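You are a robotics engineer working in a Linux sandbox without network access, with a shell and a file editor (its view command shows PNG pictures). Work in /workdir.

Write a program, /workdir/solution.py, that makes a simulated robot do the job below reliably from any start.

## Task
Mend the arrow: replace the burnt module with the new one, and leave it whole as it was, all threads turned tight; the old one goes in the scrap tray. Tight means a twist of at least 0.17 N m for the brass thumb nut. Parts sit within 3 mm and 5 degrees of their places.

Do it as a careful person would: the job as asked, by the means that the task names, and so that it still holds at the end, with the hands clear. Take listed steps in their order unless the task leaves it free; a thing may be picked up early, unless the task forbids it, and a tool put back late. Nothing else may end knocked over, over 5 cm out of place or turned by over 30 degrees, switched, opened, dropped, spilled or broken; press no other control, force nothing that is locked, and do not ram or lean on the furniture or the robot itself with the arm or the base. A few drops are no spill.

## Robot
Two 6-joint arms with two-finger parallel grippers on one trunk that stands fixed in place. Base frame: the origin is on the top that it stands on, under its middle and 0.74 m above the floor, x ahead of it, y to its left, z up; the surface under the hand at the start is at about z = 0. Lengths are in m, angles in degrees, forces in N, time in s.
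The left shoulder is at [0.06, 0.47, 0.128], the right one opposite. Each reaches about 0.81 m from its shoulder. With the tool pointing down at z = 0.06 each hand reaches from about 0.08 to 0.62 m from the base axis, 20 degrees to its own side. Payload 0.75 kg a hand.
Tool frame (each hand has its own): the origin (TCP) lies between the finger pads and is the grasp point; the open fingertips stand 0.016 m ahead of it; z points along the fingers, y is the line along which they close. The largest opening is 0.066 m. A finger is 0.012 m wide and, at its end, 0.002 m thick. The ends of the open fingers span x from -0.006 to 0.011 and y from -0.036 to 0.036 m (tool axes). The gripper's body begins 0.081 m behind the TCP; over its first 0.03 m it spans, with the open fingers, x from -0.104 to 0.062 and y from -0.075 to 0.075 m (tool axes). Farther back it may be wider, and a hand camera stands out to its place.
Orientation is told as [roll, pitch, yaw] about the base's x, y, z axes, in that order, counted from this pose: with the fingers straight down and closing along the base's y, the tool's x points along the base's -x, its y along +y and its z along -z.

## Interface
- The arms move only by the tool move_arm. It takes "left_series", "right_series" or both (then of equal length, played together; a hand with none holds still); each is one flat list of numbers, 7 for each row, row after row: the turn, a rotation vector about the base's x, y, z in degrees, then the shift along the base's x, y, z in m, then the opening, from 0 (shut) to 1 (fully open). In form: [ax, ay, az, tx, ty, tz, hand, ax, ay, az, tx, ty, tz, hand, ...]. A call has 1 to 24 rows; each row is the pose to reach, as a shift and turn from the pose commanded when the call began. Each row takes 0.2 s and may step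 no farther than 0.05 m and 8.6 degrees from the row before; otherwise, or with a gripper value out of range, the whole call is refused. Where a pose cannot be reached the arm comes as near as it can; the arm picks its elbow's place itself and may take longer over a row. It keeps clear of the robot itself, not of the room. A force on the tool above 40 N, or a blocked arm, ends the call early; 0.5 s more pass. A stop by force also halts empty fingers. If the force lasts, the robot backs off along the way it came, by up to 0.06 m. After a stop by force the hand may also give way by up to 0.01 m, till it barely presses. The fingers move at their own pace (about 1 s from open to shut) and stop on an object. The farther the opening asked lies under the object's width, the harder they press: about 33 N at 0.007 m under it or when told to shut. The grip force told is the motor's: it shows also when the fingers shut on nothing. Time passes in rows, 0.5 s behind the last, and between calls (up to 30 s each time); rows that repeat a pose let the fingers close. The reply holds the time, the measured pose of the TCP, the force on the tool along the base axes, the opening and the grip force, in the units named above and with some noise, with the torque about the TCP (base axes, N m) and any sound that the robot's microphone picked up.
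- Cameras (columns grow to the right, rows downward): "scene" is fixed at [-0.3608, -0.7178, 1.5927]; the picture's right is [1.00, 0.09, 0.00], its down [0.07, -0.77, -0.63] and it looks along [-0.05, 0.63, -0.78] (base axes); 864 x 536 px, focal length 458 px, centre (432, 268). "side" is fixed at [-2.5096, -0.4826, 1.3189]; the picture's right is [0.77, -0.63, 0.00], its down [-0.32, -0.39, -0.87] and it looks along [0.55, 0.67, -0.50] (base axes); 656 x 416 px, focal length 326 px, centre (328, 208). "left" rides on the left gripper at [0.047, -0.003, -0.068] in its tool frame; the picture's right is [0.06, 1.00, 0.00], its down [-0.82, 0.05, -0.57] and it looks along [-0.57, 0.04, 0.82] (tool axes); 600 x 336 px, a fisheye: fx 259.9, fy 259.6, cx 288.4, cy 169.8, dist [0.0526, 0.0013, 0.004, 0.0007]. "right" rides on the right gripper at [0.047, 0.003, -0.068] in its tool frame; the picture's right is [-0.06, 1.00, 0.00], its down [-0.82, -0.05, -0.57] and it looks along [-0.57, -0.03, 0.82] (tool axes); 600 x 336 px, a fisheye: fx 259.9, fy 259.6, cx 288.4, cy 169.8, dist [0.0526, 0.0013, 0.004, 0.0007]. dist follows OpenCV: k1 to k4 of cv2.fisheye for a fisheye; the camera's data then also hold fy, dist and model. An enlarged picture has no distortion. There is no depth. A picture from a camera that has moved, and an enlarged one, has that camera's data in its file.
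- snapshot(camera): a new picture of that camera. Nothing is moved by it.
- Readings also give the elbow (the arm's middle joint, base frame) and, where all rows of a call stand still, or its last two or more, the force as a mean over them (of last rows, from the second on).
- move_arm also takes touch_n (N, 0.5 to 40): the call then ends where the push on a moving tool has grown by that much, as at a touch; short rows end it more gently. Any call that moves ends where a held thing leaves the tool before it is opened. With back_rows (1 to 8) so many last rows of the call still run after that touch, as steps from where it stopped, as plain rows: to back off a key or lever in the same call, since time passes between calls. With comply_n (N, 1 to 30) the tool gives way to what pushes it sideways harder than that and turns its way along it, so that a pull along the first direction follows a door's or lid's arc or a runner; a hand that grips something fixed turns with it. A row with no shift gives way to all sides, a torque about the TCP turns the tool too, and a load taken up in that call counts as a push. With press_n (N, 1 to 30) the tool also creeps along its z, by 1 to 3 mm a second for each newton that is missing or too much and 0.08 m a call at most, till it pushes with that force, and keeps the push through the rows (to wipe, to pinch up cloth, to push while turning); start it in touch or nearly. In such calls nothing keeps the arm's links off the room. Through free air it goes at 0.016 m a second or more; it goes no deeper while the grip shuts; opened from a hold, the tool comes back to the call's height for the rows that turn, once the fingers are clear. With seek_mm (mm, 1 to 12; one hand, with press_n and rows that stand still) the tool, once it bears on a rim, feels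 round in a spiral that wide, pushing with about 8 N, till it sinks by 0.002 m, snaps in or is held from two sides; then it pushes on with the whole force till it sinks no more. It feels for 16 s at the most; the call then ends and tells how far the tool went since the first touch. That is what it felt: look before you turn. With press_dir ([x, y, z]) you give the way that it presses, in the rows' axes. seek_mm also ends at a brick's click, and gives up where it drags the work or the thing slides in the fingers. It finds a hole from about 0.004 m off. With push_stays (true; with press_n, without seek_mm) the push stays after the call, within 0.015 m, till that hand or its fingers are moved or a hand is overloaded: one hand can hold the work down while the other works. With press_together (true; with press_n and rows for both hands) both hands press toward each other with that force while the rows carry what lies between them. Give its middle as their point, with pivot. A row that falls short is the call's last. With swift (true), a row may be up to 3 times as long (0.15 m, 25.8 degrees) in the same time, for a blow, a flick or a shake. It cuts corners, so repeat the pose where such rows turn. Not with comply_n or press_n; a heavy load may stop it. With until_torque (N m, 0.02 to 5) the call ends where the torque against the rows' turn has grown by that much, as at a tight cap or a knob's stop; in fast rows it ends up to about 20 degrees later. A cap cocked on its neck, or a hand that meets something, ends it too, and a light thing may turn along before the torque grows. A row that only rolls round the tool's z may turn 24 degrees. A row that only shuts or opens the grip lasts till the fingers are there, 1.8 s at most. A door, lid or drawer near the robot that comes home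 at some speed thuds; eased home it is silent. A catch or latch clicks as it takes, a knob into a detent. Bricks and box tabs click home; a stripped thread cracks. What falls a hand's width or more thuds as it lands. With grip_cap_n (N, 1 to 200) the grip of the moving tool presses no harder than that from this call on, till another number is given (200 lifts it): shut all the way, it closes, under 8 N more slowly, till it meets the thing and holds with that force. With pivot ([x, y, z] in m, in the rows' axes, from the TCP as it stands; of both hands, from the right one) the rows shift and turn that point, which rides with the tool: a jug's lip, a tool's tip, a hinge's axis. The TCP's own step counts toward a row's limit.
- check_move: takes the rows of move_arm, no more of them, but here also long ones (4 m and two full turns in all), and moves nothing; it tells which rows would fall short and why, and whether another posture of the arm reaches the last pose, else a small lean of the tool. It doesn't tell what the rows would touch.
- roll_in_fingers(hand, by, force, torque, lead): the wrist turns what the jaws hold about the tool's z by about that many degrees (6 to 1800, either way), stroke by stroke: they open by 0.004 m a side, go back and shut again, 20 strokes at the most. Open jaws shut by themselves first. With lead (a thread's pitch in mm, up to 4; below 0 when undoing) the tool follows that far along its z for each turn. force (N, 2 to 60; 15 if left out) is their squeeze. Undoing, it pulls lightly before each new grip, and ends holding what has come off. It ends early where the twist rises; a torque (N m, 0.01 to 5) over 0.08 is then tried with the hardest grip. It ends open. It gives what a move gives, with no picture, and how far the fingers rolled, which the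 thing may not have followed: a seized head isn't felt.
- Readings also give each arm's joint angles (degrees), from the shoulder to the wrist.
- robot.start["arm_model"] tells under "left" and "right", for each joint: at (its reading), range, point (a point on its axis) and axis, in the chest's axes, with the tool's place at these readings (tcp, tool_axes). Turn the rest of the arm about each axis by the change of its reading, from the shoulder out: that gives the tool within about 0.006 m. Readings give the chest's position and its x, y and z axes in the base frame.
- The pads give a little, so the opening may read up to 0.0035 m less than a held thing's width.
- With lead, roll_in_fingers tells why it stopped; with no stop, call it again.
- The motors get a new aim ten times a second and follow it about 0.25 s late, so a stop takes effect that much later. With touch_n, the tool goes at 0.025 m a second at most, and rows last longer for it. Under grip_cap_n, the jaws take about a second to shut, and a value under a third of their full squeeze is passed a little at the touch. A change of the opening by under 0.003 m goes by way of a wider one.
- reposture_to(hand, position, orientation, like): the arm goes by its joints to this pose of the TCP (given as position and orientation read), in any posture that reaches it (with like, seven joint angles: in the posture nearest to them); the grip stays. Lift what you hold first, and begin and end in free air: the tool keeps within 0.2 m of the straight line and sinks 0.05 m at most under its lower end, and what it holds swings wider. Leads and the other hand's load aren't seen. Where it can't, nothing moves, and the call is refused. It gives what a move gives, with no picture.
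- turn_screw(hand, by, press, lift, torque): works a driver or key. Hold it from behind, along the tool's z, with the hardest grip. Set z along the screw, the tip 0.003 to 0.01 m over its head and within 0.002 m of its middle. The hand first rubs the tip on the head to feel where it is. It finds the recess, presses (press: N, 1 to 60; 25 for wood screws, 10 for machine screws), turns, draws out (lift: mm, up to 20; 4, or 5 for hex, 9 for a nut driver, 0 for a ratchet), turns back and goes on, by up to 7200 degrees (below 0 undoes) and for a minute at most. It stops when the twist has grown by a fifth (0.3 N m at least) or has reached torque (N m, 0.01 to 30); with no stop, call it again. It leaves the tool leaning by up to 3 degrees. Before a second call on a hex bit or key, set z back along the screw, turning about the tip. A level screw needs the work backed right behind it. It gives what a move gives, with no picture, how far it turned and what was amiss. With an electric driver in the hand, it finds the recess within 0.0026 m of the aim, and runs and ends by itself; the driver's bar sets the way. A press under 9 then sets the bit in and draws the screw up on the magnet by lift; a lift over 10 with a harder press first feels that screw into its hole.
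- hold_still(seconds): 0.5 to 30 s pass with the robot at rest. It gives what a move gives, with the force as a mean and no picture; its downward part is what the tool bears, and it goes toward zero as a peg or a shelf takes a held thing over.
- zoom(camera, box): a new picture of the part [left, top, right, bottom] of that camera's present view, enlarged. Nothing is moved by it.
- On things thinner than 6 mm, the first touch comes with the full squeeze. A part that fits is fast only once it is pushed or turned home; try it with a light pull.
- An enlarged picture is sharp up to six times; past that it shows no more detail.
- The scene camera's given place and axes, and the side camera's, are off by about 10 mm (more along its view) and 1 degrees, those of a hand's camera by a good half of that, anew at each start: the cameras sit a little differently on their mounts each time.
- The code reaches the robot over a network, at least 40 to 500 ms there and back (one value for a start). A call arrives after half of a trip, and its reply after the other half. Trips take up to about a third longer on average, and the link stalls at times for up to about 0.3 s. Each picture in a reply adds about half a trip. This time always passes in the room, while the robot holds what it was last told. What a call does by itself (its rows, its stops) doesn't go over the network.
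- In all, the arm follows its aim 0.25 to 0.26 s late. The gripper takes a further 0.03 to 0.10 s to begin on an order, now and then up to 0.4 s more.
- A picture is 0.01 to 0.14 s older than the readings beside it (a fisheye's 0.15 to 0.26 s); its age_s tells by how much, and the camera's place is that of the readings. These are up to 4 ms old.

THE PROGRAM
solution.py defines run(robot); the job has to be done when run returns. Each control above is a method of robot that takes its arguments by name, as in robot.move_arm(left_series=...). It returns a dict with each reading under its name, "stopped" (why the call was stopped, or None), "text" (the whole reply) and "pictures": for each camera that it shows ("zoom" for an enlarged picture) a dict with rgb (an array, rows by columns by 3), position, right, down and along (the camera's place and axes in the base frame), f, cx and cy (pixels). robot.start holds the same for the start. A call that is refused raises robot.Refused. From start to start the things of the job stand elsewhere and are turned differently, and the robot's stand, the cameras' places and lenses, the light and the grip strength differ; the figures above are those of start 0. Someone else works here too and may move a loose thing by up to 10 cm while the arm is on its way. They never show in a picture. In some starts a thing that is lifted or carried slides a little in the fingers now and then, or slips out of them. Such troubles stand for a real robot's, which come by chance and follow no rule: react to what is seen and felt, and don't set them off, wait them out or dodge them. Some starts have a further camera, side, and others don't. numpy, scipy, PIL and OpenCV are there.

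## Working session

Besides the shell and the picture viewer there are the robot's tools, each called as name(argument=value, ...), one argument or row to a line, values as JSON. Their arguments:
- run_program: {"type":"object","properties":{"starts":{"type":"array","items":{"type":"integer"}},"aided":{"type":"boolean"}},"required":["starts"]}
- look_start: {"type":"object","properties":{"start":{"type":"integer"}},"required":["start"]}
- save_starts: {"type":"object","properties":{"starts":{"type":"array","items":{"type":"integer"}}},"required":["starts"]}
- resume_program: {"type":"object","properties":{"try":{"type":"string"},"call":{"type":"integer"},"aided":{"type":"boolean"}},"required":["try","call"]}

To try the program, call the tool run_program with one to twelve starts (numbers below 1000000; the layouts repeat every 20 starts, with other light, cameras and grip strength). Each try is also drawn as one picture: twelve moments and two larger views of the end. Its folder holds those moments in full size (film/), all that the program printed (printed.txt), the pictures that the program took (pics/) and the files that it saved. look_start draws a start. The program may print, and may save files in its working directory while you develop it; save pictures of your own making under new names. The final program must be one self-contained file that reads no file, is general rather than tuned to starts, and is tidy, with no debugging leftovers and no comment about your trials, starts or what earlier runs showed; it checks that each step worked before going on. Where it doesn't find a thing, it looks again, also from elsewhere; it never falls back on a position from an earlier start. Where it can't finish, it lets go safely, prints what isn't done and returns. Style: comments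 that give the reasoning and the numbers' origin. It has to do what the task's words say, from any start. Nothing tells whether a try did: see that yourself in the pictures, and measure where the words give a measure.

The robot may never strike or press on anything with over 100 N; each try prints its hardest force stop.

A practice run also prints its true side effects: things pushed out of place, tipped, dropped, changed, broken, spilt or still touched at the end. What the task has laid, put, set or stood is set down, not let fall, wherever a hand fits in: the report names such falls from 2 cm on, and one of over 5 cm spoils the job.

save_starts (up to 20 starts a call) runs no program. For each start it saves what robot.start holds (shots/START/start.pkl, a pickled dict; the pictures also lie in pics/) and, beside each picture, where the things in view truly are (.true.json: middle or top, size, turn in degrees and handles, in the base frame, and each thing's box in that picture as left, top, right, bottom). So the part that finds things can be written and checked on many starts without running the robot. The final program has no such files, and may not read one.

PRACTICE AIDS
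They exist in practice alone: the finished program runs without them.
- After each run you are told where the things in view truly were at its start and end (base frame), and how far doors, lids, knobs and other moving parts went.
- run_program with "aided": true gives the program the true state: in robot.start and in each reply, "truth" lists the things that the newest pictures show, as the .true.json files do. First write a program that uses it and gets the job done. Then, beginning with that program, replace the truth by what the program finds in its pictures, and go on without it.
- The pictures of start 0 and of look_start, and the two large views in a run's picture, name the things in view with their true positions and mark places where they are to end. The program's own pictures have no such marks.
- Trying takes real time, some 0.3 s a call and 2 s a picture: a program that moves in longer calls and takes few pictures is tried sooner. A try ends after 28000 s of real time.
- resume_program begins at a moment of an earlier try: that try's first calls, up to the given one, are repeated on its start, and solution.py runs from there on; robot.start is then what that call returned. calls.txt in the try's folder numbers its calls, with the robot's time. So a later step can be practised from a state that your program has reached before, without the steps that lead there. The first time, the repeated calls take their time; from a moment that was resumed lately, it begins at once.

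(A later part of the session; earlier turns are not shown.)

```bash
cd /workdir/dev; wc -l *.py | tail -40; cat f_steps.py
```

```text
    17 t68.py
     9 t69.py
    44 t7.py
    22 t70.py
    19 t71.py
     8 t72.py
     9 t73.py
    24 t74.py
     5 t75.py
    21 t76.py
    28 t77.py
    12 t78.py
    20 t79.py
    14 t8.py
    11 t80.py
    26 t81.py
    26 t82.py
    15 t83.py
    22 t84.py
    13 t85.py
    11 t9.py
    14 unused.py
    51 v0.py
    67 v1.py
    23 x1.py
    26 x10.py
    23 x11.py
    28 x12.py
     8 x13.py
    10 x14.py
    10 x15.py
    16 x2.py
    27 x3.py
    41 x4.py
    16 x5.py
    23 x6.py
    19 x7.py
    26 x8.py
    28 x9.py
  6796 total


# ---------------------------------------------------------------- the job

LEANS = (0, 15, -15, 30, -30, 40, -40)      # of a grasp, about the line along which the fingers close
TURN = 2 * np.pi
TIGHT = 0.17                                # N m, as the task gives it
SURELY_TIGHT = TIGHT + 0.1                  # a torque reading scatters by about 0.035 N m
BEARING = 0.15                              # a twist that a nut which runs freely does not reach


class Job(Bench):
    """The handling of the parts, and the steps of the job. The left hand does all the work on the sign."""

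    # ------------------------------------------------------------ handling

    def free_places(self, thing, near, arm):
        """Points on the bare bench with room for a thing and the fingers round it. The first are
        near a given point, within an arm's easy reach, and not where the right hand holds the sign."""
        gaps = cv2.distanceTransform(self.bare.astype(np.uint8), cv2.DIST_L2, 5)[::10, ::10].ravel() * CELL
        points = np.pad(MAP[::10, ::10].reshape(-1, 2), ((0, 0), (0, 1)))
        leaflet, mast = np.interp(points[:, 1], MAP_Y, self.back) - points[:, 0], np.hypot(*points.T[:2]) - 0.1
        clear = np.min([gaps, distance(points, self.boxes(thing)), leaflet, mast], axis=0)
        needed = max(norm(thing.size[:2]) / 2 + 15 * MM, 45 * MM)       # the open fingers stand out by 36 mm
        reach = np.linalg.norm(points - arm.shoulder * [1, 1, 0], axis=1)
        # From 0.24 to 0.52 m off its shoulder, a hand can point down and still turn and lean freely.
        cost = np.linalg.norm(points - near * [1, 1, 0], axis=1) + 3 * np.maximum(abs(reach - 0.38) - 0.14, 0)
        cost += 8 * np.maximum(needed - clear, 0)
        if self.burnt.seat is not None:
            cost += 2 * np.maximum(0.12 - np.linalg.norm(points - apply(self.board.pose, [0.19, 0, 0]), axis=1), 0)
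        chosen = []
        for i in np.argsort(cost):
            if len(chosen) < 10 and clear[i] > needed - 12 * MM and all(norm(points[i] - p) > 0.035 for p in chosen):
                chosen.append(points[i])
        return chosen

    def parking(self, thing, near, arm, turn=np.eye(4)):
        """Poses for a thing on the bare bench, tipped by `turn` from the way it lies now."""
        lying = turn @ frame(self.laid_flat(thing, thing.pose)[:3, :3])
        points = box_points(lying, thing.size)
        lying = shift(*-points.mean(0)[:2], -points[:, 2].min()) @ lying
        return [shift(*point) @ spin(z=yaw * DEG) @ lying for point in self.free_places(thing, near, arm)
                for yaw in (0, 45, -45, 90, -90, 135, -135, 180)]

    def access(self, arm, pose, opening, boxes):
        """The comfort of a grasp for an arm that has to come to it from above."""
        return -1.0 if arm.posture(shift(z=50 * MM) @ pose) is None else self.comfort(arm, pose, opening, boxes)

    def best_place(self, arm, grasp, width, places, boxes, limit=1.0):
        """The score and the place at which an arm is most at ease with that grasp; early ones are preferred."""
        best, choice = 0.0, None
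        for rank, place in enumerate(places):
            cost = rank * 0.1 * MM
            if min(limit, AMPLE) - cost <= best:
                break
            if (score := min(limit, self.access(arm, place @ grasp, width + SPREAD, boxes)) - cost) > best:
                best, choice = score, place
        return best, choice

    def plan(self, thing, places, arms, leans, cramped=False):
        """The arm, grasp, width and opening that serve best to take a thing to one of these places, or None.
        In a cramped spot the fingers open by just 4 mm a side, and an awkward grasp is not held against it."""
        boxes, best, choice = self.boxes(thing), 3 * MM, None
        for arm, (grasp, width, cost) in product(arms, thing.grasps(leans)):
            opening, cost = (width + 8 * MM, cost / 5) if cramped else (width + SPREAD, cost)
            if AMPLE - cost > best and (limit := self.access(arm, thing.pose @ grasp, opening, boxes)) - cost > best:
                score = self.best_place(arm, grasp, width, places, boxes, limit)[0] - cost
                if score > best:
                    best, choice = score, (arm, grasp, width, opening)
        return choice

    def approach(self, arm, thing, grasp, opening):
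        """Bring the open fingers round a thing, looking again at each stage: someone may move it."""
        planned, top = thing.pose, thing.top
        over = ((box_points(np.eye(4), thing.size) - (grasp @ TIPS)[:3, 3]) @ top).max() + 12 * MM
        self.travel(arm, planned @ shift(*top * (over + 8 * MM)) @ grasp, opening)
        for height in (over, 0.0, 0.0):
            if not self.see(arm.look(), thing) or apart(thing.pose, planned) > 20 * MM:
                raise Moved(f'the {thing.name} was moved')
            goal = thing.pose @ shift(*top * height) @ grasp
            if abs(goal[2, 3] - arm.pose[2, 3]) > 4 * MM:
                arm.move(goal, 3 * MM)
            arm.settle(goal, *((2 * MM, 3 * MM) if height else (0.8 * MM, 1.5 * MM)))

    def grip(self, arm, thing, width):
        """Shut the fingers, and check by their opening that they have the thing."""
        before = arm.opening
        arm.set_grip(0, thing.squeeze)
        if not -4 * MM < (found := arm.opening) - width < 2 * MM:       # the pads give by up to 3.5 mm
            arm.set_grip(before)
            thing.seat = None       # so that it is looked for by its own looks
            raise Trouble(f'the fingers shut to {found / MM:.0f} mm on the {thing.name}')
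        aside = apply(inverse(arm.pose), thing.middle)[1]       # shutting has brought it midway between the pads
        arm.load, arm.held, arm.width = thing, shift(y=-aside) @ inverse(arm.pose) @ thing.pose, width

    def pick(self, thing, arm, grasp, width, opening):
        """Grip a loose thing, lift it, and measure how it hangs in the fingers."""
        self.withdraw(arm.other)
        self.approach(arm, thing, grasp, opening)
        self.grip(arm, thing, width)
        on_sign, thing.seat = thing is self.hood and thing.pose[2, 3] > 6 * MM, None
        arm.rise(47 * MM if on_sign else 20 * MM, 3 * MM)       # the hood has to clear the stud
        self.see_load(arm.look())
        return arm

    def put_down(self, arm, places):
        """Set the load down at one of these places, and rise clear of it."""
        thing = arm.load
        place = self.best_place(arm, inverse(arm.held), arm.width, places, self.boxes(thing))[1]
        if place is None:
            raise Trouble(f'the {arm.side} hand reaches no place for the {thing.name}')
        self.travel(arm, shift(z=30 * MM) @ place @ inverse(arm.held))
        self.lower_onto(arm, place)

    def lower_onto(self, arm, place):
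        """Lower the load until it bears, let go and rise. Tells if it is then seen to lie there."""
        thing = arm.load
        self.see_load(arm.look())
        goal = place @ inverse(arm.held)
        arm.move(shift(z=6 * MM) @ goal)
        arm.set_down(arm.pose[2, 3] - goal[2, 3])
        arm.let_go()
        thing.pose = self.laid_flat(thing, thing.pose)
        arm.rise(max(thing.size) if not thing.upright else 35 * MM)
        return self.see(arm.look(), thing)

    def ways(self, thing, places, arms, leans):
        """Ways to get a thing nearer to its places, the best first: (places, arms, leans, if it is then there).
        If it lies the wrong way up, or out of those arms' reach, either hand sets it down in a better way."""
        near = self.tray.middle if thing is self.burnt else thing.middle
        if thing.upright or thing is self.burnt:
            yield places(), arms, leans, True
        else:       # tipped by 72 degrees, about as far as the hand has room to lean, it falls onto the next face
            axes = self.laid_flat(thing, thing.pose)[:3, :3].T
            for axis in (axes[1], -axes[1]) if axes[2, 2] < -0.5 else (np.cross(axes[2], [0, 0, 1]),):
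                yield self.parking(thing, near, arms[0], spin(*72 * DEG * axis)), self.arms, LEANS, False
        yield self.parking(thing, near, arms[0]), self.arms, LEANS, False

    def take(self, thing, places, arms, leans):
        """Get a thing, from wherever it is, into a hand that can put it at one of the places."""
        for _ in range(7):      # enough to tip a thing over twice and to pass it from hand to hand
            if thing.seat is None or not self.see(self.left.look(), thing):
                self.find(thing)
            on_board = apply(inverse(self.board.pose), thing.middle)
            if thing is self.nut and norm(on_board[:2] - Board.NUT[:2, 3]) < 4 * MM:
                return self.unscrew()
            if isinstance(thing, Module) and norm(on_board - apply(Board.SOCKET, [0, 0, Module.size[2] / 2])) < 4 * MM:
                return self.pull_out(thing)
            for cramped, (goals, hands, angles, there) in product((False, True), self.ways(thing, places, arms, leans)):
                if choice := self.plan(thing, goals, hands, angles, cramped):
                    break
            else:
                break
            arm = self.pick(thing, *choice)
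            if there:
                return arm
            self.put_down(arm, goals)
        raise Trouble(f'the {thing.name} cannot be gripped where it lies')

    def bring(self, thing, places, put, arms, leans=LEANS):
        """Take a thing and have `put` set it in its place and check it there. After a slip, a
        thing that was moved or a check that failed, it is looked for and taken again."""
        def action(attempt):
            holder = next((arm for arm in self.arms if arm.load is thing), None)
            if holder and (holder not in arms or attempt % 2 == 0):     # a fresh grasp may do better
                self.put_down(holder, self.parking(thing, thing.middle, arms[0]))
                holder = None
            return put(holder or self.take(thing, places, arms, leans))

        return self.persist(action, 10)

    def park(self, thing):
        """Take a part off the sign and lay it on the bench near by."""
        def places():
            return self.parking(thing, apply(self.board.pose, Board.HOOD[:3, 3]), self.left)

        self.bring(thing, places, lambda arm: self.put_down(arm, places()), self.arms)

    def over_seat(self, arm, seat):
        """How far the load is from its seat, along and about the board's axes, or None if they do not show.
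        Both are measured in the same picture, so the arm's errors drop out."""
        view = arm.look()
        if self.see_load(view) and self.see(view, self.board):
            return gap(inverse(self.board.pose) @ arm.pose @ arm.held, seat)
        return None

    def align(self, arm, seat, height, within):
        """Hold the load that high over its seat. Returns the height at which it came to rest."""
        for _ in range(6):
            over = self.over_seat(arm, seat)
            if over is None:
                arm.rise(20 * MM)
                self.find(self.board, [arm])
                raise Moved(f'the {arm.load.name} and its seat do not show as they did')
            miss = over - [0, 0, height, 0, 0, 0]
            if norm(miss[:2]) < within and abs(miss[2]) < 2.6 * MM and norm(miss[3:]) < 1.6 * DEG:
                break
            goal = self.board.pose @ shift(z=height) @ seat @ inverse(arm.held)
            if norm(miss[:3]) > 5 * MM:
                arm.move(goal, 3 * MM)
            arm.settle(goal, 0.75 * within, 2 * MM, arm.held)
        return over[2]

    def lower_into(self, arm, seat, clear, first_touch):
        """Bring the load over its seat, `clear` above it, and down; it may touch from `first_touch` on."""
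        self.travel(arm, self.board.pose @ shift(z=clear) @ seat @ inverse(arm.held))
        self.align(arm, seat, clear, 2 * MM)
        arm.set_down(self.align(arm, seat, first_touch + 4 * MM, 0.8 * MM))

    def off_seat(self, view, thing, seat, freedom):
        """How far a part is from its seat, along and about the board's axes; None if it does not show there."""
        if not self.see(view, self.board):
            return None
        view.doubt = np.zeros(6)
        fit = self.fit(view, thing, self.board.pose @ seat, self.board.pose @ seat, freedom)
        return gap(inverse(self.board.pose) @ fit.pose, seat) if fit.likely else None

    def leave_seated(self, arm, seat):
        """Let go of the load, rise, and see that it sits on its seat."""
        thing = arm.load
        arm.let_go()
        arm.rise(32 * MM, 4 * MM)
        off = self.off_seat(arm.look(), thing, seat, amounts(1, 1, 2, 2, 2, 2))
        if off is None or norm(off[:2]) > 2.5 * MM or abs(off[5]) > 4 * DEG:        # the task allows 3 mm and 5 degrees
            raise Trouble(f'the {thing.name} does not sit on its seat')
        if off[2] + abs(off[3:5]) @ thing.size[1::-1] / 2 > 2 * MM:     # on a guide rib, a corner stands 3 mm high
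            raise Trouble(f'the {thing.name} stands high on its seat')
        thing.seat, thing.pose = seat, self.board.pose @ seat

    # ------------------------------------------------------------ the nut

    def nut_grasp(self, angle):
        """The left hand's grasp of the nut on the stud, in the board's frame, with the last joint at that angle."""
        arm, grasp = self.left, Board.NUT @ shift(z=5 * MM) @ DOWN @ inverse(TIPS)     # the tips clear the hood by 5 mm
        for yaw in (0, np.pi):
            if (q := arm.posture(self.board.pose @ grasp @ spin(z=yaw))) is not None:
                turned = arm.pose_at(q + ROLL * (angle - q[5]))
                return inverse(self.board.pose) @ turned
        raise Trouble('the left hand does not reach the stud')

    def stroke(self):
        """The longest turn of the last joint that has room over the stud: (start, end) for undoing."""
        angles, boxes = np.arange(-145, 146, 10) * DEG, self.boxes(self.nut)
        poses = [self.board.pose @ self.nut_grasp(angle) for angle in angles]
        free = [self.room(pose, 45 * MM, boxes, gain=6) > 12 * MM for pose in poses]
        ends = np.flatnonzero(np.diff(np.r_[0, free, 0])).reshape(-1, 2)
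        if not len(ends) or np.diff(ends).max() < 6:
            raise Trouble('the hand has no room to turn the nut')
        first, last = ends[np.diff(ends).argmax()]
        ccw = self.left.axes[5] @ self.left.home[:3, 2] < 0
< truncated 62 characters >se -1]

    def regrip_nut(self, angle):
        """Open, turn back to that angle, centre on the stud and grip. Returns the nut's height over its seat."""
        arm, nut = self.left, self.nut
        if arm.load:
            arm.let_go()
        arm.anchor()
        if (clear := (arm.pose @ TIPS)[2, 3] - (self.board.pose @ Board.NUT)[2, 3]) < 3.5 * MM:
            arm.rise(6 * MM - clear, 2 * MM)        # fingertips that brush the hood would drag the sign along
        arm.roll(angle - arm.q[5])
        arm.ease()
        off = self.off_seat(arm.look(), nut, nut.seat, amounts(0.5, 0.5, 1.5, 0.5, 0.5, 0.1))
        if off is None:
            nut.seat = None
            raise Moved('the thumb nut does not show on the stud')
        nut.seat = shift(z=off[2]) @ nut.seat
        self.record(self.board, self.board.pose)
        height = nut.seat[2, 3] - Board.NUT[2, 3]
        arm.settle(self.board.pose @ shift(z=height) @ self.nut_grasp(arm.q[5]))
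        self.grip(arm, nut, Nut.size[0])
        return height

    def unscrew(self):
        """Turn the nut off the stud, stroke by stroke, and end with it in the left hand."""
        arm, nut = self.left, self.nut
        risen = np.clip((inverse(self.board.pose @ Board.NUT) @ nut.pose)[2, 3], 0, Nut.THREAD)
        nut.seat = shift(z=risen) @ Board.NUT
        self.find(nut, [arm])
        start, end = self.stroke()
        self.approach(arm, nut, inverse(Board.NUT) @ self.nut_grasp(start), Nut.size[0] + SPREAD)
        for _ in range(int(12 * TURN / abs(end - start))):      # twice the turns that the thread has
            height = self.regrip_nut(start)
            if height < 0.3 * MM:       # pressed onto the bench, the loose sign stays put while the nut breaks free
                arm.press(5)
                arm.roll(np.sign(end - start) * 40 * DEG, 4 * DEG)
                arm.ease()
            arm.roll(end - arm.q[5])
            # A nut that has come free drops back by a pitch at each turn, so the last turns are counted.
            risen = height if height < Nut.THREAD - 1.7 * MM else max(risen, height)
            risen += Nut.PITCH * abs(end - start) / TURN
            if risen > Nut.THREAD + 0.6 * MM:
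                arm.ease()
                held = arm.pose
                arm.rise(7 * MM, 2 * MM)
                over = self.over_seat(arm, Board.NUT)
                if over is not None and over[2] > Nut.THREAD + 1.5 * MM:        # the sign has stayed behind
                    nut.seat = None
                    arm.rise(8 * MM, 2 * MM)
                    return arm
                arm.move(held, 2 * MM)
        raise Trouble('the thumb nut does not come off the stud')

    def screw_down(self, start, end):
        """Run the nut down the stud and tighten it. Returns the greatest twist."""
        arm, way, span = self.left, np.sign(end - start), abs(end - start)
        running, pulls = [arm.torque[2]], []
        for _ in range(int(12 * TURN / span) + 4):
            height = self.regrip_nut(start)
            easy = min(span, (height - 0.7 * MM) / Nut.PITCH * TURN)       # heights are good to about 0.3 mm
            if easy > 0 and not pulls:
                if arm.roll(way * easy, until_torque=BEARING):
                    if height - abs(arm.q[5] - start) / TURN * Nut.PITCH > 1.6 * MM:
                        raise Trouble('the thumb nut binds before it is down')
                    pulls.append(BEARING)
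                    continue
                running.append(arm.torque[2])
            # Once the nut bears, the twist builds up within 20 degrees. Then the pads slip, and walk off
            # the nut if the stroke goes on; so it ends after 50 degrees, or when the hand starts to stray.
            twists, centred = [], arm.pose
            while way * (end - arm.q[5]) > 10 * DEG and len(twists) < 5 and max(twists, default=0) < SURELY_TIGHT:
                if len(twists) == (0 if pulls else 1):
                    arm.press(5)
                    centred = arm.pose
                arm.roll(way * 10 * DEG, 4 * DEG)
                twist = arm.torque[2] - np.median(running)      # the joint's own friction shows in the reading
                if twists or pulls or twist > 0.1:
                    twists.append(twist)
                if len(twists) > 1 and norm(gap(arm.pose, centred)[:2]) > 2.5 * MM:
                    break
            if max(twists, default=0) > BEARING:
                pulls.append(max(twists))
            if len(pulls) > 3 or len(pulls) > 1 and max(pulls) > SURELY_TIGHT:
                return max(pulls)
        raise Trouble('the thumb nut does not come tight')

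    # ------------------------------------------------------------ the steps

    def undo_nut(self):
        self.park(self.nut)

    def lift_hood(self):
        self.park(self.hood)

    def tray_places(self):
        """Poses for the burnt module in the middle of the tray, those that need least turning first."""
        lying = frame(self.laid_flat(self.burnt, self.burnt.pose)[:3, :3])
        points = box_points(lying, Module.size)
        middle = shift(*self.tray.middle[:2] - points.mean(0)[:2], Tray.FLOOR - points[:, 2].min())
        return [middle @ shift(*points.mean(0)[:2]) @ spin(z=yaw * DEG) @ shift(*-points.mean(0)[:2]) @ lying
                for yaw in sorted(range(-180, 180, 20), key=abs)]

    def plan_pull(self, module):
        """A grasp of the module in the socket for the left hand, and a pose in which the shut right hand presses on the
        board's end beside it, both in the board's frame. The hands lean apart to make room for each other."""
        board, boxes, best, choice = self.board.pose, self.boxes(module), 4 * MM, None
        holds = []
        for y, heading, yaw in product((-0.03, -0.05, 0.0, 0.05), (-45, 0, 45), range(0, 360, 45)):
            # The tips, whose middle is 3.5 mm off the tool's axis, go between the guide rib and the board's edge.
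            tips = leaning([0.112, y, Board.size[2]], heading * DEG, 35 * DEG, (heading + yaw) * DEG)
            hold = tips @ inverse(TIPS @ shift(3.5 * MM))
            ease = self.comfort(self.right, board @ shift(z=9 * MM) @ hold, 0, boxes + module.boxes())
            if ease > best:
                holds.append((ease, hold))
        for grasp, width, _ in module.grasps((30, -30, 20, -20)):
            poses = [shift(z=height) @ module.pose @ grasp for height in (0, 30 * MM)]
            ease = min(self.comfort(self.left, pose, width + SPREAD, boxes) for pose in poses)
            if width > Module.size[0] or ease <= best:
                continue
            if module is self.burnt and self.best_place(self.left, grasp, width, self.tray_places(), boxes)[1] is None:
                ease -= 8 * MM
            for limit, hold in holds:
                if min(ease, limit) > best:
                    other = gripper_boxes(board @ hold, 0)
                    score = min(ease, limit, *(self.room(pose, width + SPREAD, other, gain=2) for pose in poses))
                    if score > best:
                        best, choice = score, (grasp, hold)
        if choice is None:
            raise Trouble('the two hands have no room beside each other on the sign')
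        return choice

    def pull_out(self, module):
        """The socket holds a module harder than the sign weighs, so the right hand holds the sign down."""
        left, right = self.arms
        turned = abs(yaw_of(inverse(self.board.pose) @ module.pose)) > np.pi / 2
        module.seat = Board.SOCKET @ spin(z=np.pi * turned)
        self.record(self.board, self.board.pose)
        grasp, hold = self.plan_pull(module)
        self.withdraw(left)
        self.travel(right, self.board.pose @ shift(z=45 * MM) @ hold, 0)
        try:
            for height in (20 * MM, 10 * MM):
                if not self.see(right.look(), self.board):
                    raise Moved('the sign was moved')
                right.move(self.board.pose @ shift(z=height) @ hold)
                right.settle(self.board.pose @ shift(z=height) @ hold, 1.5 * MM, 3 * MM)
            # A corner of the leaning tip touches first. The push is twice the pull that frees a module.
            right.set_down(right.pose[2, 3] - (self.board.pose @ hold)[2, 3] - 4 * MM)
            right.press(13)
            right.pressing = True
            self.approach(left, module, grasp, Module.size[0] + SPREAD)
            self.grip(left, module, Module.size[0])
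            seated = left.pose[2, 3]
            for force in range(2, 21, 2):
                left.press(-force)
                if left.pose[2, 3] - seated > 6 * MM:       # the socket is 5 mm deep
                    break
            else:
                raise Trouble(f'the {module.name} stays in the socket')
            module.seat = None
            left.ease()
            left.rise(seated + 22 * MM - left.pose[2, 3], 3 * MM)
            self.see_load(left.look())
        except Trouble:
            left.ease()
            raise
        finally:
            right.ease()
            right.move(shift(z=10 * MM) @ right.pose @ shift(z=-25 * MM))
            self.withdraw(right)
        return left

    def scrap_module(self):
        """Pull the burnt module and lay it in the tray; by way of the bench, if only the other hand gets there."""
        def put(arm):
            place = self.best_place(arm, inverse(arm.held), arm.width, self.tray_places(), self.boxes(self.burnt))[1]
            if place is None:
                self.put_down(arm, self.parking(self.burnt, self.tray.middle, arm.other))
                return put(self.take(self.burnt, self.tray_places, self.arms, LEANS))
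            self.travel(arm, shift(z=45 * MM) @ place @ inverse(arm.held))
            planned = self.tray.pose
            if not self.see(arm.look(), self.tray):
                self.find(self.tray)
            if apart(self.tray.pose, planned) > 12 * MM:
                raise Moved('the scrap tray was moved')
            if not self.lower_onto(arm, place):
                self.find(self.burnt)
            if not self.in_tray(self.burnt.pose):
                raise Trouble('the burnt module is not in the scrap tray')

        self.bring(self.burnt, self.tray_places, put, self.arms)

    def latched(self):
        """The socket's catch snaps as it takes a module, and pops as it lets go."""
        heard = ' '.join(self.sounds)
        return heard.rfind('snap') > heard.rfind('pop')

    def fit_module(self):
        """Press the new module into the socket, with its print the same way round as the old one's."""
        def put(arm):
            self.sounds.clear()
            self.lower_into(arm, Board.SOCKET, 20 * MM, 5 * MM)     # the socket's frame is 5 mm high
            for force in (10, 16):
                if not self.latched():
                    arm.press(force)
            if not self.latched() and (over := self.over_seat(arm, Board.SOCKET)) is not None and over[2] > 1.8 * MM:
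                raise Trouble("the new module stands on the socket's rim")
            self.leave_seated(arm, Board.SOCKET)
            if not self.latched():      # it is then taken out again, with a fresh grasp
                raise Trouble('the new module has not snapped home')

        self.bring(self.new, lambda: [self.board.pose @ Board.SOCKET], put, [self.left])

    def fit_hood(self):
        """Lower the hood over the stud, and between its guide ribs."""
        def put(arm):
            # The stud stands 35 mm over the board, and 7 mm of it go through the hood's hole.
            self.lower_into(arm, Board.HOOD, 47 * MM, 7 * MM)
            arm.press(6)
            if (over := self.over_seat(arm, Board.HOOD)) is not None and over[2] > 2.5 * MM:
                raise Trouble('the hood has not gone all the way down')
            self.leave_seated(arm, Board.HOOD)

        self.bring(self.hood, lambda: [self.board.pose @ Board.HOOD], put, [self.left])

    def fit_nut(self):
        """Set the nut on the stud's end, start the thread with one stroke, then run it down and tighten it."""
        free = shift(z=Nut.THREAD) @ Board.NUT

        def put(arm):
            end, start = self.stroke()
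            self.lower_into(arm, free @ spin(z=yaw_of(self.nut_grasp(start) @ arm.held)), 16 * MM, 1 * MM)
            if norm(arm.held[:2, 3]) > 3 * MM or norm(arm.held[:2, 2]) > 6 * DEG:
                raise Trouble('the thumb nut has slid off the axis of the hand')
            if arm.roll(end - arm.q[5], until_torque=BEARING):
                arm.roll(start - arm.q[5])
                raise Trouble('the thumb nut is cocked on the stud')
            over = self.over_seat(arm, free)
            if over is not None and (norm(over[:2]) > 2.5 * MM or over[2] > 0.3 * MM):
                raise Trouble("the thumb nut stands on the stud's end")
            self.nut.seat = shift(z=-abs(end - start) / TURN * Nut.PITCH) @ free
            twist = self.screw_down(start, end)
            self.leave_seated(arm, Board.NUT)
            return twist

        def places():
            return [self.board.pose @ free @ spin(z=yaw * DEG) for yaw in range(0, 360, 45)]

        twist = self.bring(self.nut, places, put, [self.left], (0,))
        if twist < TIGHT:
            raise Trouble(f'the fingers slip on the thumb nut at a twist of {twist:.2f} N m')

    def clear_hands(self):
        self.persist(lambda _: [self.withdraw(arm) for arm in self.arms], 3)

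    def give_up(self):
        """Set down whatever the hands hold, and take them away."""
        with suppress(Trouble):
            self.recover()
        for arm in self.arms:
            with suppress(Trouble):
                if arm.load:
                    self.put_down(arm, self.parking(arm.load, arm.load.middle, arm))
            with suppress(Trouble):
                if arm.load:        # with no free place in reach, it goes down where it is
                    lying = self.laid_flat(arm.load, arm.load.pose)
                    arm.set_down(arm.load.middle[2] - apply(lying, [0, 0, arm.load.size[2] / 2])[2])
                    arm.let_go()
                    arm.rise(40 * MM)
                self.withdraw(arm)


STEPS = [(Job.survey, 'finding the things'),
         (Job.undo_nut, 'taking off the thumb nut'),
         (Job.lift_hood, 'taking off the hood'),
         (Job.scrap_module, 'putting the burnt module in the scrap tray'),
         (Job.fit_module, 'fitting the new module'),
         (Job.fit_hood, 'putting the hood back'),
         (Job.fit_nut, 'tightening the thumb nut'),
         (Job.clear_hands, 'clearing the hands')]


def run(robot):
    job = Job(robot)
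    for done, (step, _) in enumerate(STEPS):
        try:
            step(job)
        except Trouble as trouble:
            job.give_up()
            print(f'Stopped: {trouble}. Not done:', '; '.join(words for _, words in STEPS[done:]) + '.')
            return
    print('The arrow is mended.')
```

```bash
cd /workdir/dev; cat e_job.py
```

```text
# ---------------------------------------------------------------- room to move

# The gripper as boxes, measured in the side camera's pictures: from and to along the tool's x,
# a finger's thickness or half the body's width, from and to behind the fingertips.
FINGER_BOXES = [(-3, 9, 6, 0, 12), (-10, 12, 12, 12, 25), (-17, 17, 18, 25, 45), (-26, 26, 25, 45, 85)]
BODY_BOXES = [(-20, 20, 75, 85, 112), (-32, 28, 35, 85, 140), (-40, 40, 40, 140, 230),      # rail, motor, wrist
              (25, 64, 12, 78, 102), (-116, -30, 24, 103, 145)]                             # two cameras
MAST = np.array([(0.05, 0.052), (0.06, 0.042), (0.10, 0.042), (0.11, 0.024)])       # its radius by height
SWEEP = grid([0.27], np.arange(0.36, -0.3, -0.13), [0.0])      # a picture from 0.2 m covers a strip 0.14 m wide
# Ways to sight the board that differ in all joints: the place along it, the hand's height, and its lean
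# and its turn against the board in degrees. Where it lies close to a shoulder, the hand has to lean away from that.
SIGHTS = [(0.02, 0.16, 10, 90), (0.075, 0.11, 0, -90), (-0.02, 0.11, 25, 45), (0.06, 0.1, 30, 135),
          (0.01, 0.13, 15, 0), (0.0, 0.15, 20, -45), (0.06, 0.12, 10, 90), (0.03, 0.14, 25, -135)]
SIGHTS += [(x, height + 0.02, -lean / 2, turn + 90) for x, height, lean, turn in SIGHTS]
AMPLE = 22 * MM     # room enough for a hand: twice what a move can stray
CRUISE = 0.06       # the tool's height on its way: fingers and load pass over all loose things, yet stay low


def gripper_boxes(pose, opening):
    boxes = [(x0, x1, way * (opening / MM + thick) / 2, thick, near, far)
             for x0, x1, thick, near, far in FINGER_BOXES for way in (1, -1)]
    boxes += [(x0, x1, 0, 2 * half, near, far) for x0, x1, half, near, far in BODY_BOXES]
    return [(pose @ TIPS @ shift((x0 + x1) / 2, y, -far), np.array([x1 - x0, width, far - near]))
            for x0, x1, y, width, near, far in np.array(boxes) * MM]


def box_points(pose, size):
    """Points all over a box's surface, at most 12 mm apart."""
    points = grid(*[np.linspace(-1, 1, int(length / (12 * MM)) + 2) for length in size])
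    return apply(pose, (points[abs(points).max(1) > 0.999] + [0, 0, 1]) * size / 2)


@lru_cache
def gripper_points(opening_mm):
    return np.vstack([box_points(*box) for box in gripper_boxes(np.eye(4), opening_mm * MM)])


def distance(points, boxes):
    """How far each point is from the nearest of the boxes; below zero inside one."""
    least = np.full(len(points), np.inf)
    for pose, size in boxes:
        beyond = abs(apply(inverse(pose @ shift(z=size[2] / 2)), points)) - size / 2
        least = np.minimum(least, np.linalg.norm(np.maximum(beyond, 0), axis=1) + np.minimum(beyond.max(1), 0))
    return least


class Bench:
    """What is known of the bench, and the ways of looking at it and of moving over it."""

    def __init__(self, robot):
        self.robot, self.sounds = robot, []
        self.left, self.right = self.arms = Arm(robot, 'left', self.sounds), Arm(robot, 'right', self.sounds)
        self.left.other, self.right.other = self.right, self.left
        self.nut, self.hood, self.burnt = Nut(Board.NUT), Hood(Board.HOOD), BurntModule(Board.SOCKET)
        self.board, self.tray, self.new = Board(self.hood), Tray(), NewModule()
        self.parts = [self.nut, self.hood, self.burnt, self.new]
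        self.bare = np.zeros(MAP.shape[:2], bool)       # where the bare bench has been seen
        # The leaflet leans back by 1 in 2 behind all the job's things; along MAP_Y, its foot is at least this far out.
        self.back = np.full(len(MAP_Y), 0.36)

    def boxes(self, but=None, hand=None):
        """All that is known to stand on the bench, but for one thing, and with a hand if one is named."""
        things = [self.board, self.tray] + self.parts
        boxes = [box for thing in things if thing.pose is not None and thing is not but for box in thing.boxes()]
        return boxes + (gripper_boxes(hand.pose, hand.opening) if hand else [])

    def from_shoulders(self, points):
        return np.minimum(*(np.linalg.norm(points[..., :2] - arm.shoulder[:2], axis=-1) for arm in self.arms))

    def room(self, pose, opening, boxes, load=None, gain=1):
        """The least distance of a hand at that pose, and of its load (a box in the tool's frame), from bench,
        robot, leaflet and boxes. At the fingertips, which have to come near, a distance counts `gain` times."""
        points = gripper_points(round(opening / MM))
        if load:
            points = np.vstack([points, box_points(*load)])
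        world = apply(pose, points)
        x, y, z = world.T
        mast, leaflet = np.hypot(x, y) - np.interp(z, *MAST.T), 0.9 * (np.interp(y, MAP_Y, self.back) + z / 2 - x)
        free = np.min([z, mast, leaflet, self.from_shoulders(world) - 0.06, distance(world, boxes)], axis=0)
        return (free * (1 + (gain - 1) * ramp(points[:, 2], -0.03, 0.008))).min()

    def comfort(self, arm, pose, opening, boxes):
        """How well an arm can take a pose, as a length: its room, up to AMPLE, cut down near the end of
        its reach, near the stretched wrist and near the ends of the wrist's turns. Below zero it cannot."""
        q = arm.posture(pose)
        if q is None:
            return -1.0
        elbow, twist, pitch, roll = abs(q[2:]) / DEG
        spare = min(elbow - 22, 153 - elbow, 110 - twist, 2 * (pitch - 8), 2 * (170 - roll))
        return min(AMPLE, spare * MM, self.room(pose, opening, boxes, gain=6))

    # ------------------------------------------------------------ moving

    def routes(self, arm, goal):
        """Ways to a goal as lists of stops, the low and direct ones first."""
        def raised(pose, height):
            return shift(z=max(0.0, height - pose[2, 3])) @ pose

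        start = arm.pose
        for height in (CRUISE, 0.075, 0.09, 0.12, 0.16):
            yield [raised(start, height), raised(goal, height), goal]
        spots = grid([0.2, 0.26, 0.32], np.arange(-0.32, 0.33, 0.08), [0.09, 0.16])
        detour = np.linalg.norm(spots - start[:3, 3], axis=1) + np.linalg.norm(spots - goal[:3, 3], axis=1)
        for spot in spots[np.argsort(detour)]:      # the hand turns at a spot on the way
            yield [raised(start, spot[2] - 0.02), frame(start[:3, :3], spot), frame(goal[:3, :3], spot),
                   raised(goal, spot[2] - 0.02), goal]
            yield [raised(start, spot[2] - 0.02), frame(goal[:3, :3], spot), raised(goal, spot[2] - 0.02), goal]

    def travel(self, arm, goal, opening=None):
        """Take a hand to a pose by a way that keeps it clear of everything."""
        boxes, load = self.boxes(arm.load, arm.other), arm.load and (arm.held, arm.load.size)
        widest = max(arm.opening, opening or 0)
        ends = [(pose, self.room(pose, widest, boxes, load) - 3 * MM) for pose in (arm.pose, goal)]
        wanted = (12 if arm.calibrated else 30) * MM      # free moves stray by up to 8 mm
        best, best_path = -8 * MM, None
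        for stops in self.routes(arm, goal):
            path, spare = [arm.q], 0.0
            try:
                for last, stop in zip([arm.pose] + stops, stops):
                    if apart(last, stop) > 1e-6:        # a pause at each stop, or the lag would cut the corner
                        leg = arm.line(path[-1], stop, 0.012 if load or apart(last, stop) < 0.06 else 0.03)
                        path += leg + leg[-1:] * 2
            except Unreached:
                continue
            for pose in (arm.pose_at(q) for a, b in zip(path, path[1:]) if a is not b for q in ((a + b) / 2, b)):
                needed = min(wanted, *(room + 0.3 * apart(pose, end) for end, room in ends))
                spare = min(spare, self.room(pose, widest, boxes, load) - needed)
                if spare <= best:
                    break
            if spare > best:
                best, best_path = spare, path
            if best == 0:
                break
        if best_path is None:
            raise Unreached(f'the {arm.side} hand has no clear way to {goal[:3, 3].round(3).tolist()}')
        if opening is not None:
            arm.grip = min(1.0, opening / FULL_OPENING)
        arm.follow(best_path[1:] or best_path, wait=1)

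    def withdraw(self, arm):
        """Take a hand out of the way, to a place ahead of its shoulder."""
        rest = shift(0.26, 0.95 * arm.shoulder[1], 0.22) @ DOWN
        if apart(arm.pose, rest) > 0.04:
            self.travel(arm, rest, FULL_OPENING)

    def viewpoint(self, arm, point, height, yaws=None, leans=(0, 20, 35, 45)):
        """Put a hand's camera over a point, leaning no more than its reach demands. Tells if it could."""
        heading = np.arctan2(*(arm.shoulder - point)[1::-1])
        if yaws is None:
            yaws = yaw_of(arm.pose @ DOWN) + np.array([0, 30, -30, 60, -60, 90, -90, 135, -135, 180]) * DEG
        self.withdraw(arm.other)
        poses = (leaning(point, heading, lean * DEG, yaw) @ shift(z=-height) for lean, yaw in product(leans, yaws))
        boxes = self.boxes(arm.load, arm.other)
        for pose in islice((pose for pose in poses if self.comfort(arm, pose, FULL_OPENING, boxes) > 15 * MM), 3):
            try:
                self.travel(arm, pose, None if arm.load else FULL_OPENING)
                return True
            except Unreached:
                arm.anchor()
        return False

    def look_from_above(self, point, height, arms, yaws=None):
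        """A picture of a point from whichever of the arms is nearer, or None if none gets there."""
        for arm in sorted(arms, key=lambda arm: norm(point - arm.shoulder) - 0.12 * (arm is self.left)):
            if self.viewpoint(arm, point, height, yaws):
                view = arm.look()
                if arm.calibrated and not arm.load:
                    maps, seen = from_above(view, 0.0)
                    pale = (maps[LIGHT] > 0.45) & (maps[BLUE] < 0.15) & (maps[YELLOW] < 0.12) & (maps[RED] < 0.1)
                    seen &= np.linalg.norm(MAP - view.pose[:2, 3], axis=2) < view.pose[2, 3]
                    self.bare = np.where(seen, pale, self.bare)
                return view
        return None

    def recover(self):
        """After a mishap: stop pushing, let go of what is still fast on the sign, and rise clear."""
        for arm in self.arms:
            arm.ease()
            if arm.grip == 0 and (arm.load is None or arm.load.seat is not None):
                arm.set_grip(arm.opening + SPREAD)
            if arm.pose[2, 3] < 0.075:
                arm.rise(30 * MM, 4 * MM)
            arm.anchor()
        for part in self.parts:
            if part.seat is None and part.pose is not None and all(arm.load is not part for arm in self.arms):
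                part.pose = self.laid_flat(part, part.pose)

    def persist(self, action, tries):
        """Call an action, with the number of the attempt, until it gets through without trouble."""
        for attempt in range(tries):
            try:
                if attempt:
                    self.recover()
                return action(attempt)
            except Trouble as trouble:
                if attempt == tries - 1:
                    raise
                print(f'Trying again: {trouble}.')

    # ------------------------------------------------------------ seeing

    def record(self, thing, pose):
        """Note where a thing is, and what follows from that for the parts on it and for the leaflet."""
        thing.pose = pose
        if thing is self.board:
            for part in self.parts:
                if part.seat is not None:
                    part.pose = pose @ part.seat
        # What was laid out has room behind it. A part that has rolled may touch the leaflet,
        # which stands up to 7 degrees askew.
        far = box_points(pose, thing.size)[:, 0].max()
        laid_out = thing in (self.board, self.tray) or thing is self.new and self.nut.seat is not None
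        self.back = np.maximum(self.back, far + 10 * MM if laid_out else far - 0.13 * abs(MAP_Y - pose[1, 3]))

    def laid_flat(self, thing, pose):
        """The nearest pose in which a thing lies flat on what is under it."""
        middle, floor = apply(pose, [0, 0, thing.size[2] / 2]), 0.0
        for other, height in ((self.board, Board.size[2]), (self.tray, Tray.FLOOR), (self.hood, Hood.size[2])):
            if thing in self.parts and other is not thing and other.under(middle):
                floor = max(floor, other.pose[2, 3] + height)
        up = abs(pose[2, :3]).argmax()
        axis = np.cross(pose[:3, up] * np.sign(pose[2, up]), [0, 0, 1])
        level = spin(*axis * np.arcsin(norm(axis)) / (norm(axis) + 1e-9)) @ frame(pose[:3, :3])
        return shift(*middle[:2], floor + thing.size[up] / 2) @ level @ shift(z=-thing.size[2] / 2)

    def in_tray(self, pose):
        x, y, z = apply(inverse(self.tray.pose) @ pose, [0, 0, Module.size[2] / 2])
        return abs(x) < Tray.size[0] / 2 - 10 * MM and abs(y) < Tray.size[1] / 2 - 10 * MM and z < 30 * MM

    def fit(self, view, thing, guess, pivot, freedom):
        """Fit a thing's model to a picture, and judge the fit as `likely` and as `sure`."""
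        if thing is self.burnt:
            dark = any(other.under(apply(guess, [0, 0, thing.size[2] / 2])) for other in (self.board, self.tray))
            thing.look = thing.IN_TRAY if self.in_tray(guess) else thing.ON_DARK if dark else thing.ON_BENCH
        hiders = [(part.pose, part.size) for part in self.parts if part is not thing and part.pose is not None]
        hiders = [box for box in hiders if distance(guess[None, :3, 3], [box])[0] > -3 * MM]    # not what encloses it
        hiders += gripper_boxes(view.arm.other.pose, view.arm.other.opening)
        fit = locate([(view, thing.model)], guess, pivot, freedom, hiders)
        if thing is self.board and 0.3 < fit.share < 0.9:   # a shadow can pass for the plate's edge, but is not blue
            tinted = locate([(view, partial(thing.model, by_colour=True))], guess, pivot, freedom, hiders)
            fit = tinted if tinted.share > fit.share + 0.05 else fit
        # A thing that is where it was expected needs less proof than one that is found anew.
        fit.likely, fit.sure = fit.share > 0.6 and fit.count > 20, fit.share > 0.7 and fit.count > thing.least
        if thing is self.burnt:
            if thing.look is thing.ON_BENCH:        # there it stands out clearly, and so do other dark things
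                fit.sure = fit.sure and fit.share > 0.78
            elif norm(gap(fit.pose, self.board.pose @ Board.SOCKET)[:3]) < 15 * MM and fit.pose[2, 2] > 0.75:
                # The socket's shadows look like soot and blur the outline, so there the contacts decide.
                fit.likely = fit.sure = fit.share > 0.3 and self.board.socket_covered(view)
        return fit

    def measure(self, view, thing, guess, astray):
        """Fit a thing within some mm of a guess: lying flat or, failing that, propped up on something."""
        middle, turn = shift(z=thing.size[2] / 2), astray * MM / max(thing.size) * 2 / DEG
        pivot, level = shift(*(guess @ middle)[:3, 3]), amounts(astray, astray, 0.5, 0.2, 0.2, turn)
        fit = self.fit(view, thing, self.laid_flat(thing, guess), pivot, level)
        if thing not in self.parts or not 0.3 < fit.share < 0.85:
            return fit
        if isinstance(thing, Module):       # on its side it has nearly the same outline as on its face
            on_side = self.laid_flat(thing, fit.pose @ middle @ spin(y=np.pi / 2) @ inverse(middle))
            rolled = self.fit(view, thing, on_side, pivot, level)
            if rolled.share > max(0.8, fit.share + 0.1) and rolled.count > fit.count:
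                return rolled
        if fit.share < 0.8 and distance(box_points(fit.pose, thing.size), self.boxes(thing)).min() < 6 * MM:
            propped = self.fit(view, thing, guess, pivot, amounts(astray, astray, 5, 14, 14, turn))
            if propped.share > max(0.8, fit.share + 0.15) and propped.count > fit.count:
                return propped
        return fit

    def see(self, view, thing):
        """Measure a thing anew where it was; one on its seat goes by the board. Tells if it is there."""
        thing = thing if thing.seat is None else self.board
        fit = self.measure(view, thing, thing.pose, 3)
        if fit.share < 0.75:
            wider = self.measure(view, thing, thing.pose, 10)
            fit = wider if wider.sure and wider.share > fit.share + 0.1 else fit
        if fit.likely:
            self.record(thing, fit.pose)
        return fit.likely

    def see_load(self, view):
        """Measure how a hand holds its load, which can slide and swivel between the pads."""
        arm, doubt, view.doubt = view.arm, view.doubt, np.zeros(6)
        pads = arm.pose @ shift(z=8 * MM)
        fit = self.fit(view, arm.load, arm.load.pose, pads, amounts(1.5, 0.7, 1.5, 0.7, 2, 0.7))
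        if fit.share < 0.85:
            slid = self.fit(view, arm.load, arm.load.pose, pads, amounts(6, 1, 6, 2, 12, 2))
            fit = slid if slid.share > fit.share + 0.05 and slid.count >= fit.count else fit
        view.doubt = doubt
        if fit.likely:
            arm.load.pose, arm.held = fit.pose, inverse(arm.pose) @ fit.pose
        return fit.likely

    def candidates(self, view, thing):
        """Fits of a thing wherever the picture has its colours, the best first."""
        where = np.linalg.norm(MAP - view.pose[:2, 3], axis=2) < 1.3 * view.pose[2, 3]      # not at a grazing angle
        where &= (MAP[..., 0] > 0) & (MAP[..., 0] < self.back + 0.13)                       # not far up the leaflet
        where &= (np.linalg.norm(MAP, axis=2) > 0.06) & (self.from_shoulders(MAP) > 0.13)   # not the robot itself
        fits = []
        for rest in thing.rests:
            if not any(fit.sure and fit.share > 0.85 for fit in fits):
                fits += [self.measure(view, thing, guess, 5) for guess in thing.guesses(view, where, rest)]
        return sorted((fit for fit in fits if fit.share > 0.4), key=lambda fit: -fit.share ** 2 * fit.count)

    def find(self, thing, arms=None):
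        """Look for a thing where it was last seen, then round about there, then all over the bench.
        What looks like it from afar is looked at from near by. Returns the picture that shows it."""
        # A place to look at is a point, the hand's height over it, and the hand's yaw in degrees (None for any).
        places, tried = [(point, 0.2, way * 90) for way in (1, -1) for point in SWEEP], []
        near = 0.16 if thing is self.board else 0.11        # from this height it shows whole between the fingers
        if thing.pose is not None:
            at = thing.middle * [1, 1, 0]
            around = [(at + step, 0.15, None) for step in circle(0.08, 4)]
            places = [(at, near, None), (at, 0.2, 90), (at, 0.2, -90)] + around + places
        while places:
            point, height, yaw = places.pop(0)
            yaws = None if yaw is None else (yaw + np.array([0, 30, -30, 180, 90, -90])) * DEG
            view = self.look_from_above(point, height, arms or self.arms, yaws)
            if view is None:
                continue
            if thing.pose is not None and height == near and self.see(view, thing) and thing.faced(view):
                return view
            if thing.seat is not None:      # it goes where the board goes
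                self.find(self.board, arms)
                places = [(thing.middle * [1, 1, 0], near, yaw) for yaw in (None, 0, 180)] * (not tried)
                tried.append(point)
                continue
            leads = []
            for fit in self.candidates(view, thing):
                middle = apply(fit.pose, [0, 0, thing.size[2] / 2]) * [1, 1, 0]
                if fit.sure and (thing is self.board or height == near and norm(middle - point) < 0.05):
                    self.record(thing, fit.pose)
                    if thing.faced(view):
                        return view
                # Each likely spot gets up to three close looks, from different sides because of glare.
                earlier = sum(norm(middle - spot) < 0.03 for spot in tried)
                if earlier < 3 and all(norm(middle - lead[0]) > 0.03 for lead in leads):
                    tried.append(middle)
                    aside = yaw_of(view.arm.pose @ DOWN) / DEG + 120
                    leads.append((middle, near, aside if earlier or height == near else None))
            places = leads + places
        raise Trouble(f'the {thing.name} is nowhere to be seen')

    # ------------------------------------------------------------ calibration

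    def calibrate(self, sightings):
        """Fit the joints' zero errors, and the board's place, to sightings of the board lying level."""
        board = self.laid_flat(self.board, self.board.pose)

        def misses(x):
            level, offsets, rows = board @ flat(*x[12:]), dict(zip(self.arms, (x[:6], x[6:12]))), []
            for view, seen, sigma in sightings:
                camera = view.arm.kinematics(view.q + offsets[view.arm])[0] @ view.arm.mount
                rows.append(gap(inverse(level) @ camera @ seen, np.eye(4)) / sigma)
            # The wrist's joints are read some degrees wrong, the big joints less.
            return np.concatenate(rows + [x[:12] / np.tile([3, 3.6, 3.6, 9, 9, 9], 2) / DEG, x[12:] / [0.1, 0.1, 1]])

        x = least_squares(misses, np.r_[self.left.offset, self.right.offset, 0, 0, 0], loss='soft_l1', x_scale=0.01).x
        self.left.offset, self.right.offset = x[:6], x[6:12]
        self.record(self.board, board @ flat(*x[12:]))

    def mount_camera(self, arm):
        """Measure where a camera sits on its hand, from the fingers in its pictures."""
        start, told = self.robot.start, arm.mount
        pictures = [(View(start['pictures'][arm.side]), start[arm.side + '_opening'])]
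        for point in sorted(SWEEP, key=lambda point: abs(point[1] - 0.4 * arm.shoulder[1]))[:3]:
            if self.viewpoint(arm, point, 0.2):
                pictures = [(arm.look(box), arm.opening) for box in (None, FINGER_ZOOM)] + pictures[-1:]
                arm.mount, fit = find_mount(pictures, told)
                if fit.share > 0.6:
                    return
        raise Trouble(f'the {arm.side} camera does not show its fingers clearly')

    def calibrate_arm(self, arm, sightings):
        """Sight the board from four postures, which is enough to tell an arm's six zero errors apart."""
        self.mount_camera(arm)
        whites = []
        for x, height, lean, turn in SIGHTS:
            if self.board.pose is None:
                self.find(self.board, [arm])
            yaws = yaw_of(self.board.pose) + (turn + np.array([0, 180, 30, -30])) * DEG
            if not self.viewpoint(arm, apply(self.board.pose, [x, 0, 0]), height, yaws, (lean, -lean / 2, 35, 45)):
                continue
            view = arm.look()
            view.doubt = amounts(4, 4, 4, 1, 1, 1) if whites else view.doubt
            fit = self.measure(view, self.board, self.board.pose, 2)
            if not fit.sure:
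                fit = next(iter(self.candidates(view, self.board)), fit)
                if fit.sure and norm(gap(fit.pose, self.board.pose)[:2]) > (0.015 if whites else 0.045):
                    raise Moved('the sign was moved')
            if fit.sure:
                sigma = np.hypot(np.sqrt(np.diag(fit.covariance)), amounts(0.5, 0.5, 0.5, 0.15, 0.15, 0.15))
                sightings.append((view, inverse(view.pose) @ fit.pose, sigma))
                whites.append(view.white)
                self.calibrate(sightings)
            if len(whites) == 4:
                arm.white, arm.calibrated = np.median(whites, axis=0), True
                return
        raise Trouble(f'the {arm.side} camera does not show the sign clearly')

    def survey(self):
        """Measure both arms against the board, then find the tray, the new module and the bare bench."""
        def measure_arms(_):
            sightings, self.board.pose = [], None
            self.withdraw(self.right)
            for arm in self.arms:
                self.calibrate_arm(arm, sightings)

        def find_things(_):
            yaws = np.array([90, -90, 60, -60]) * DEG       # the picture's long side lies across the sweep
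            views = [self.look_from_above(point, 0.2, self.arms, yaws) for point in SWEEP[::-1]]
            for thing in (self.tray, self.new):
                fits = [fit for view in views if view for fit in self.candidates(view, thing)[:1]]
                if fits:
                    thing.pose = max(fits, key=lambda fit: fit.share ** 4 * fit.count).pose
                self.find(thing)

        self.persist(measure_arms, 4)
        self.persist(find_things, 3)
```

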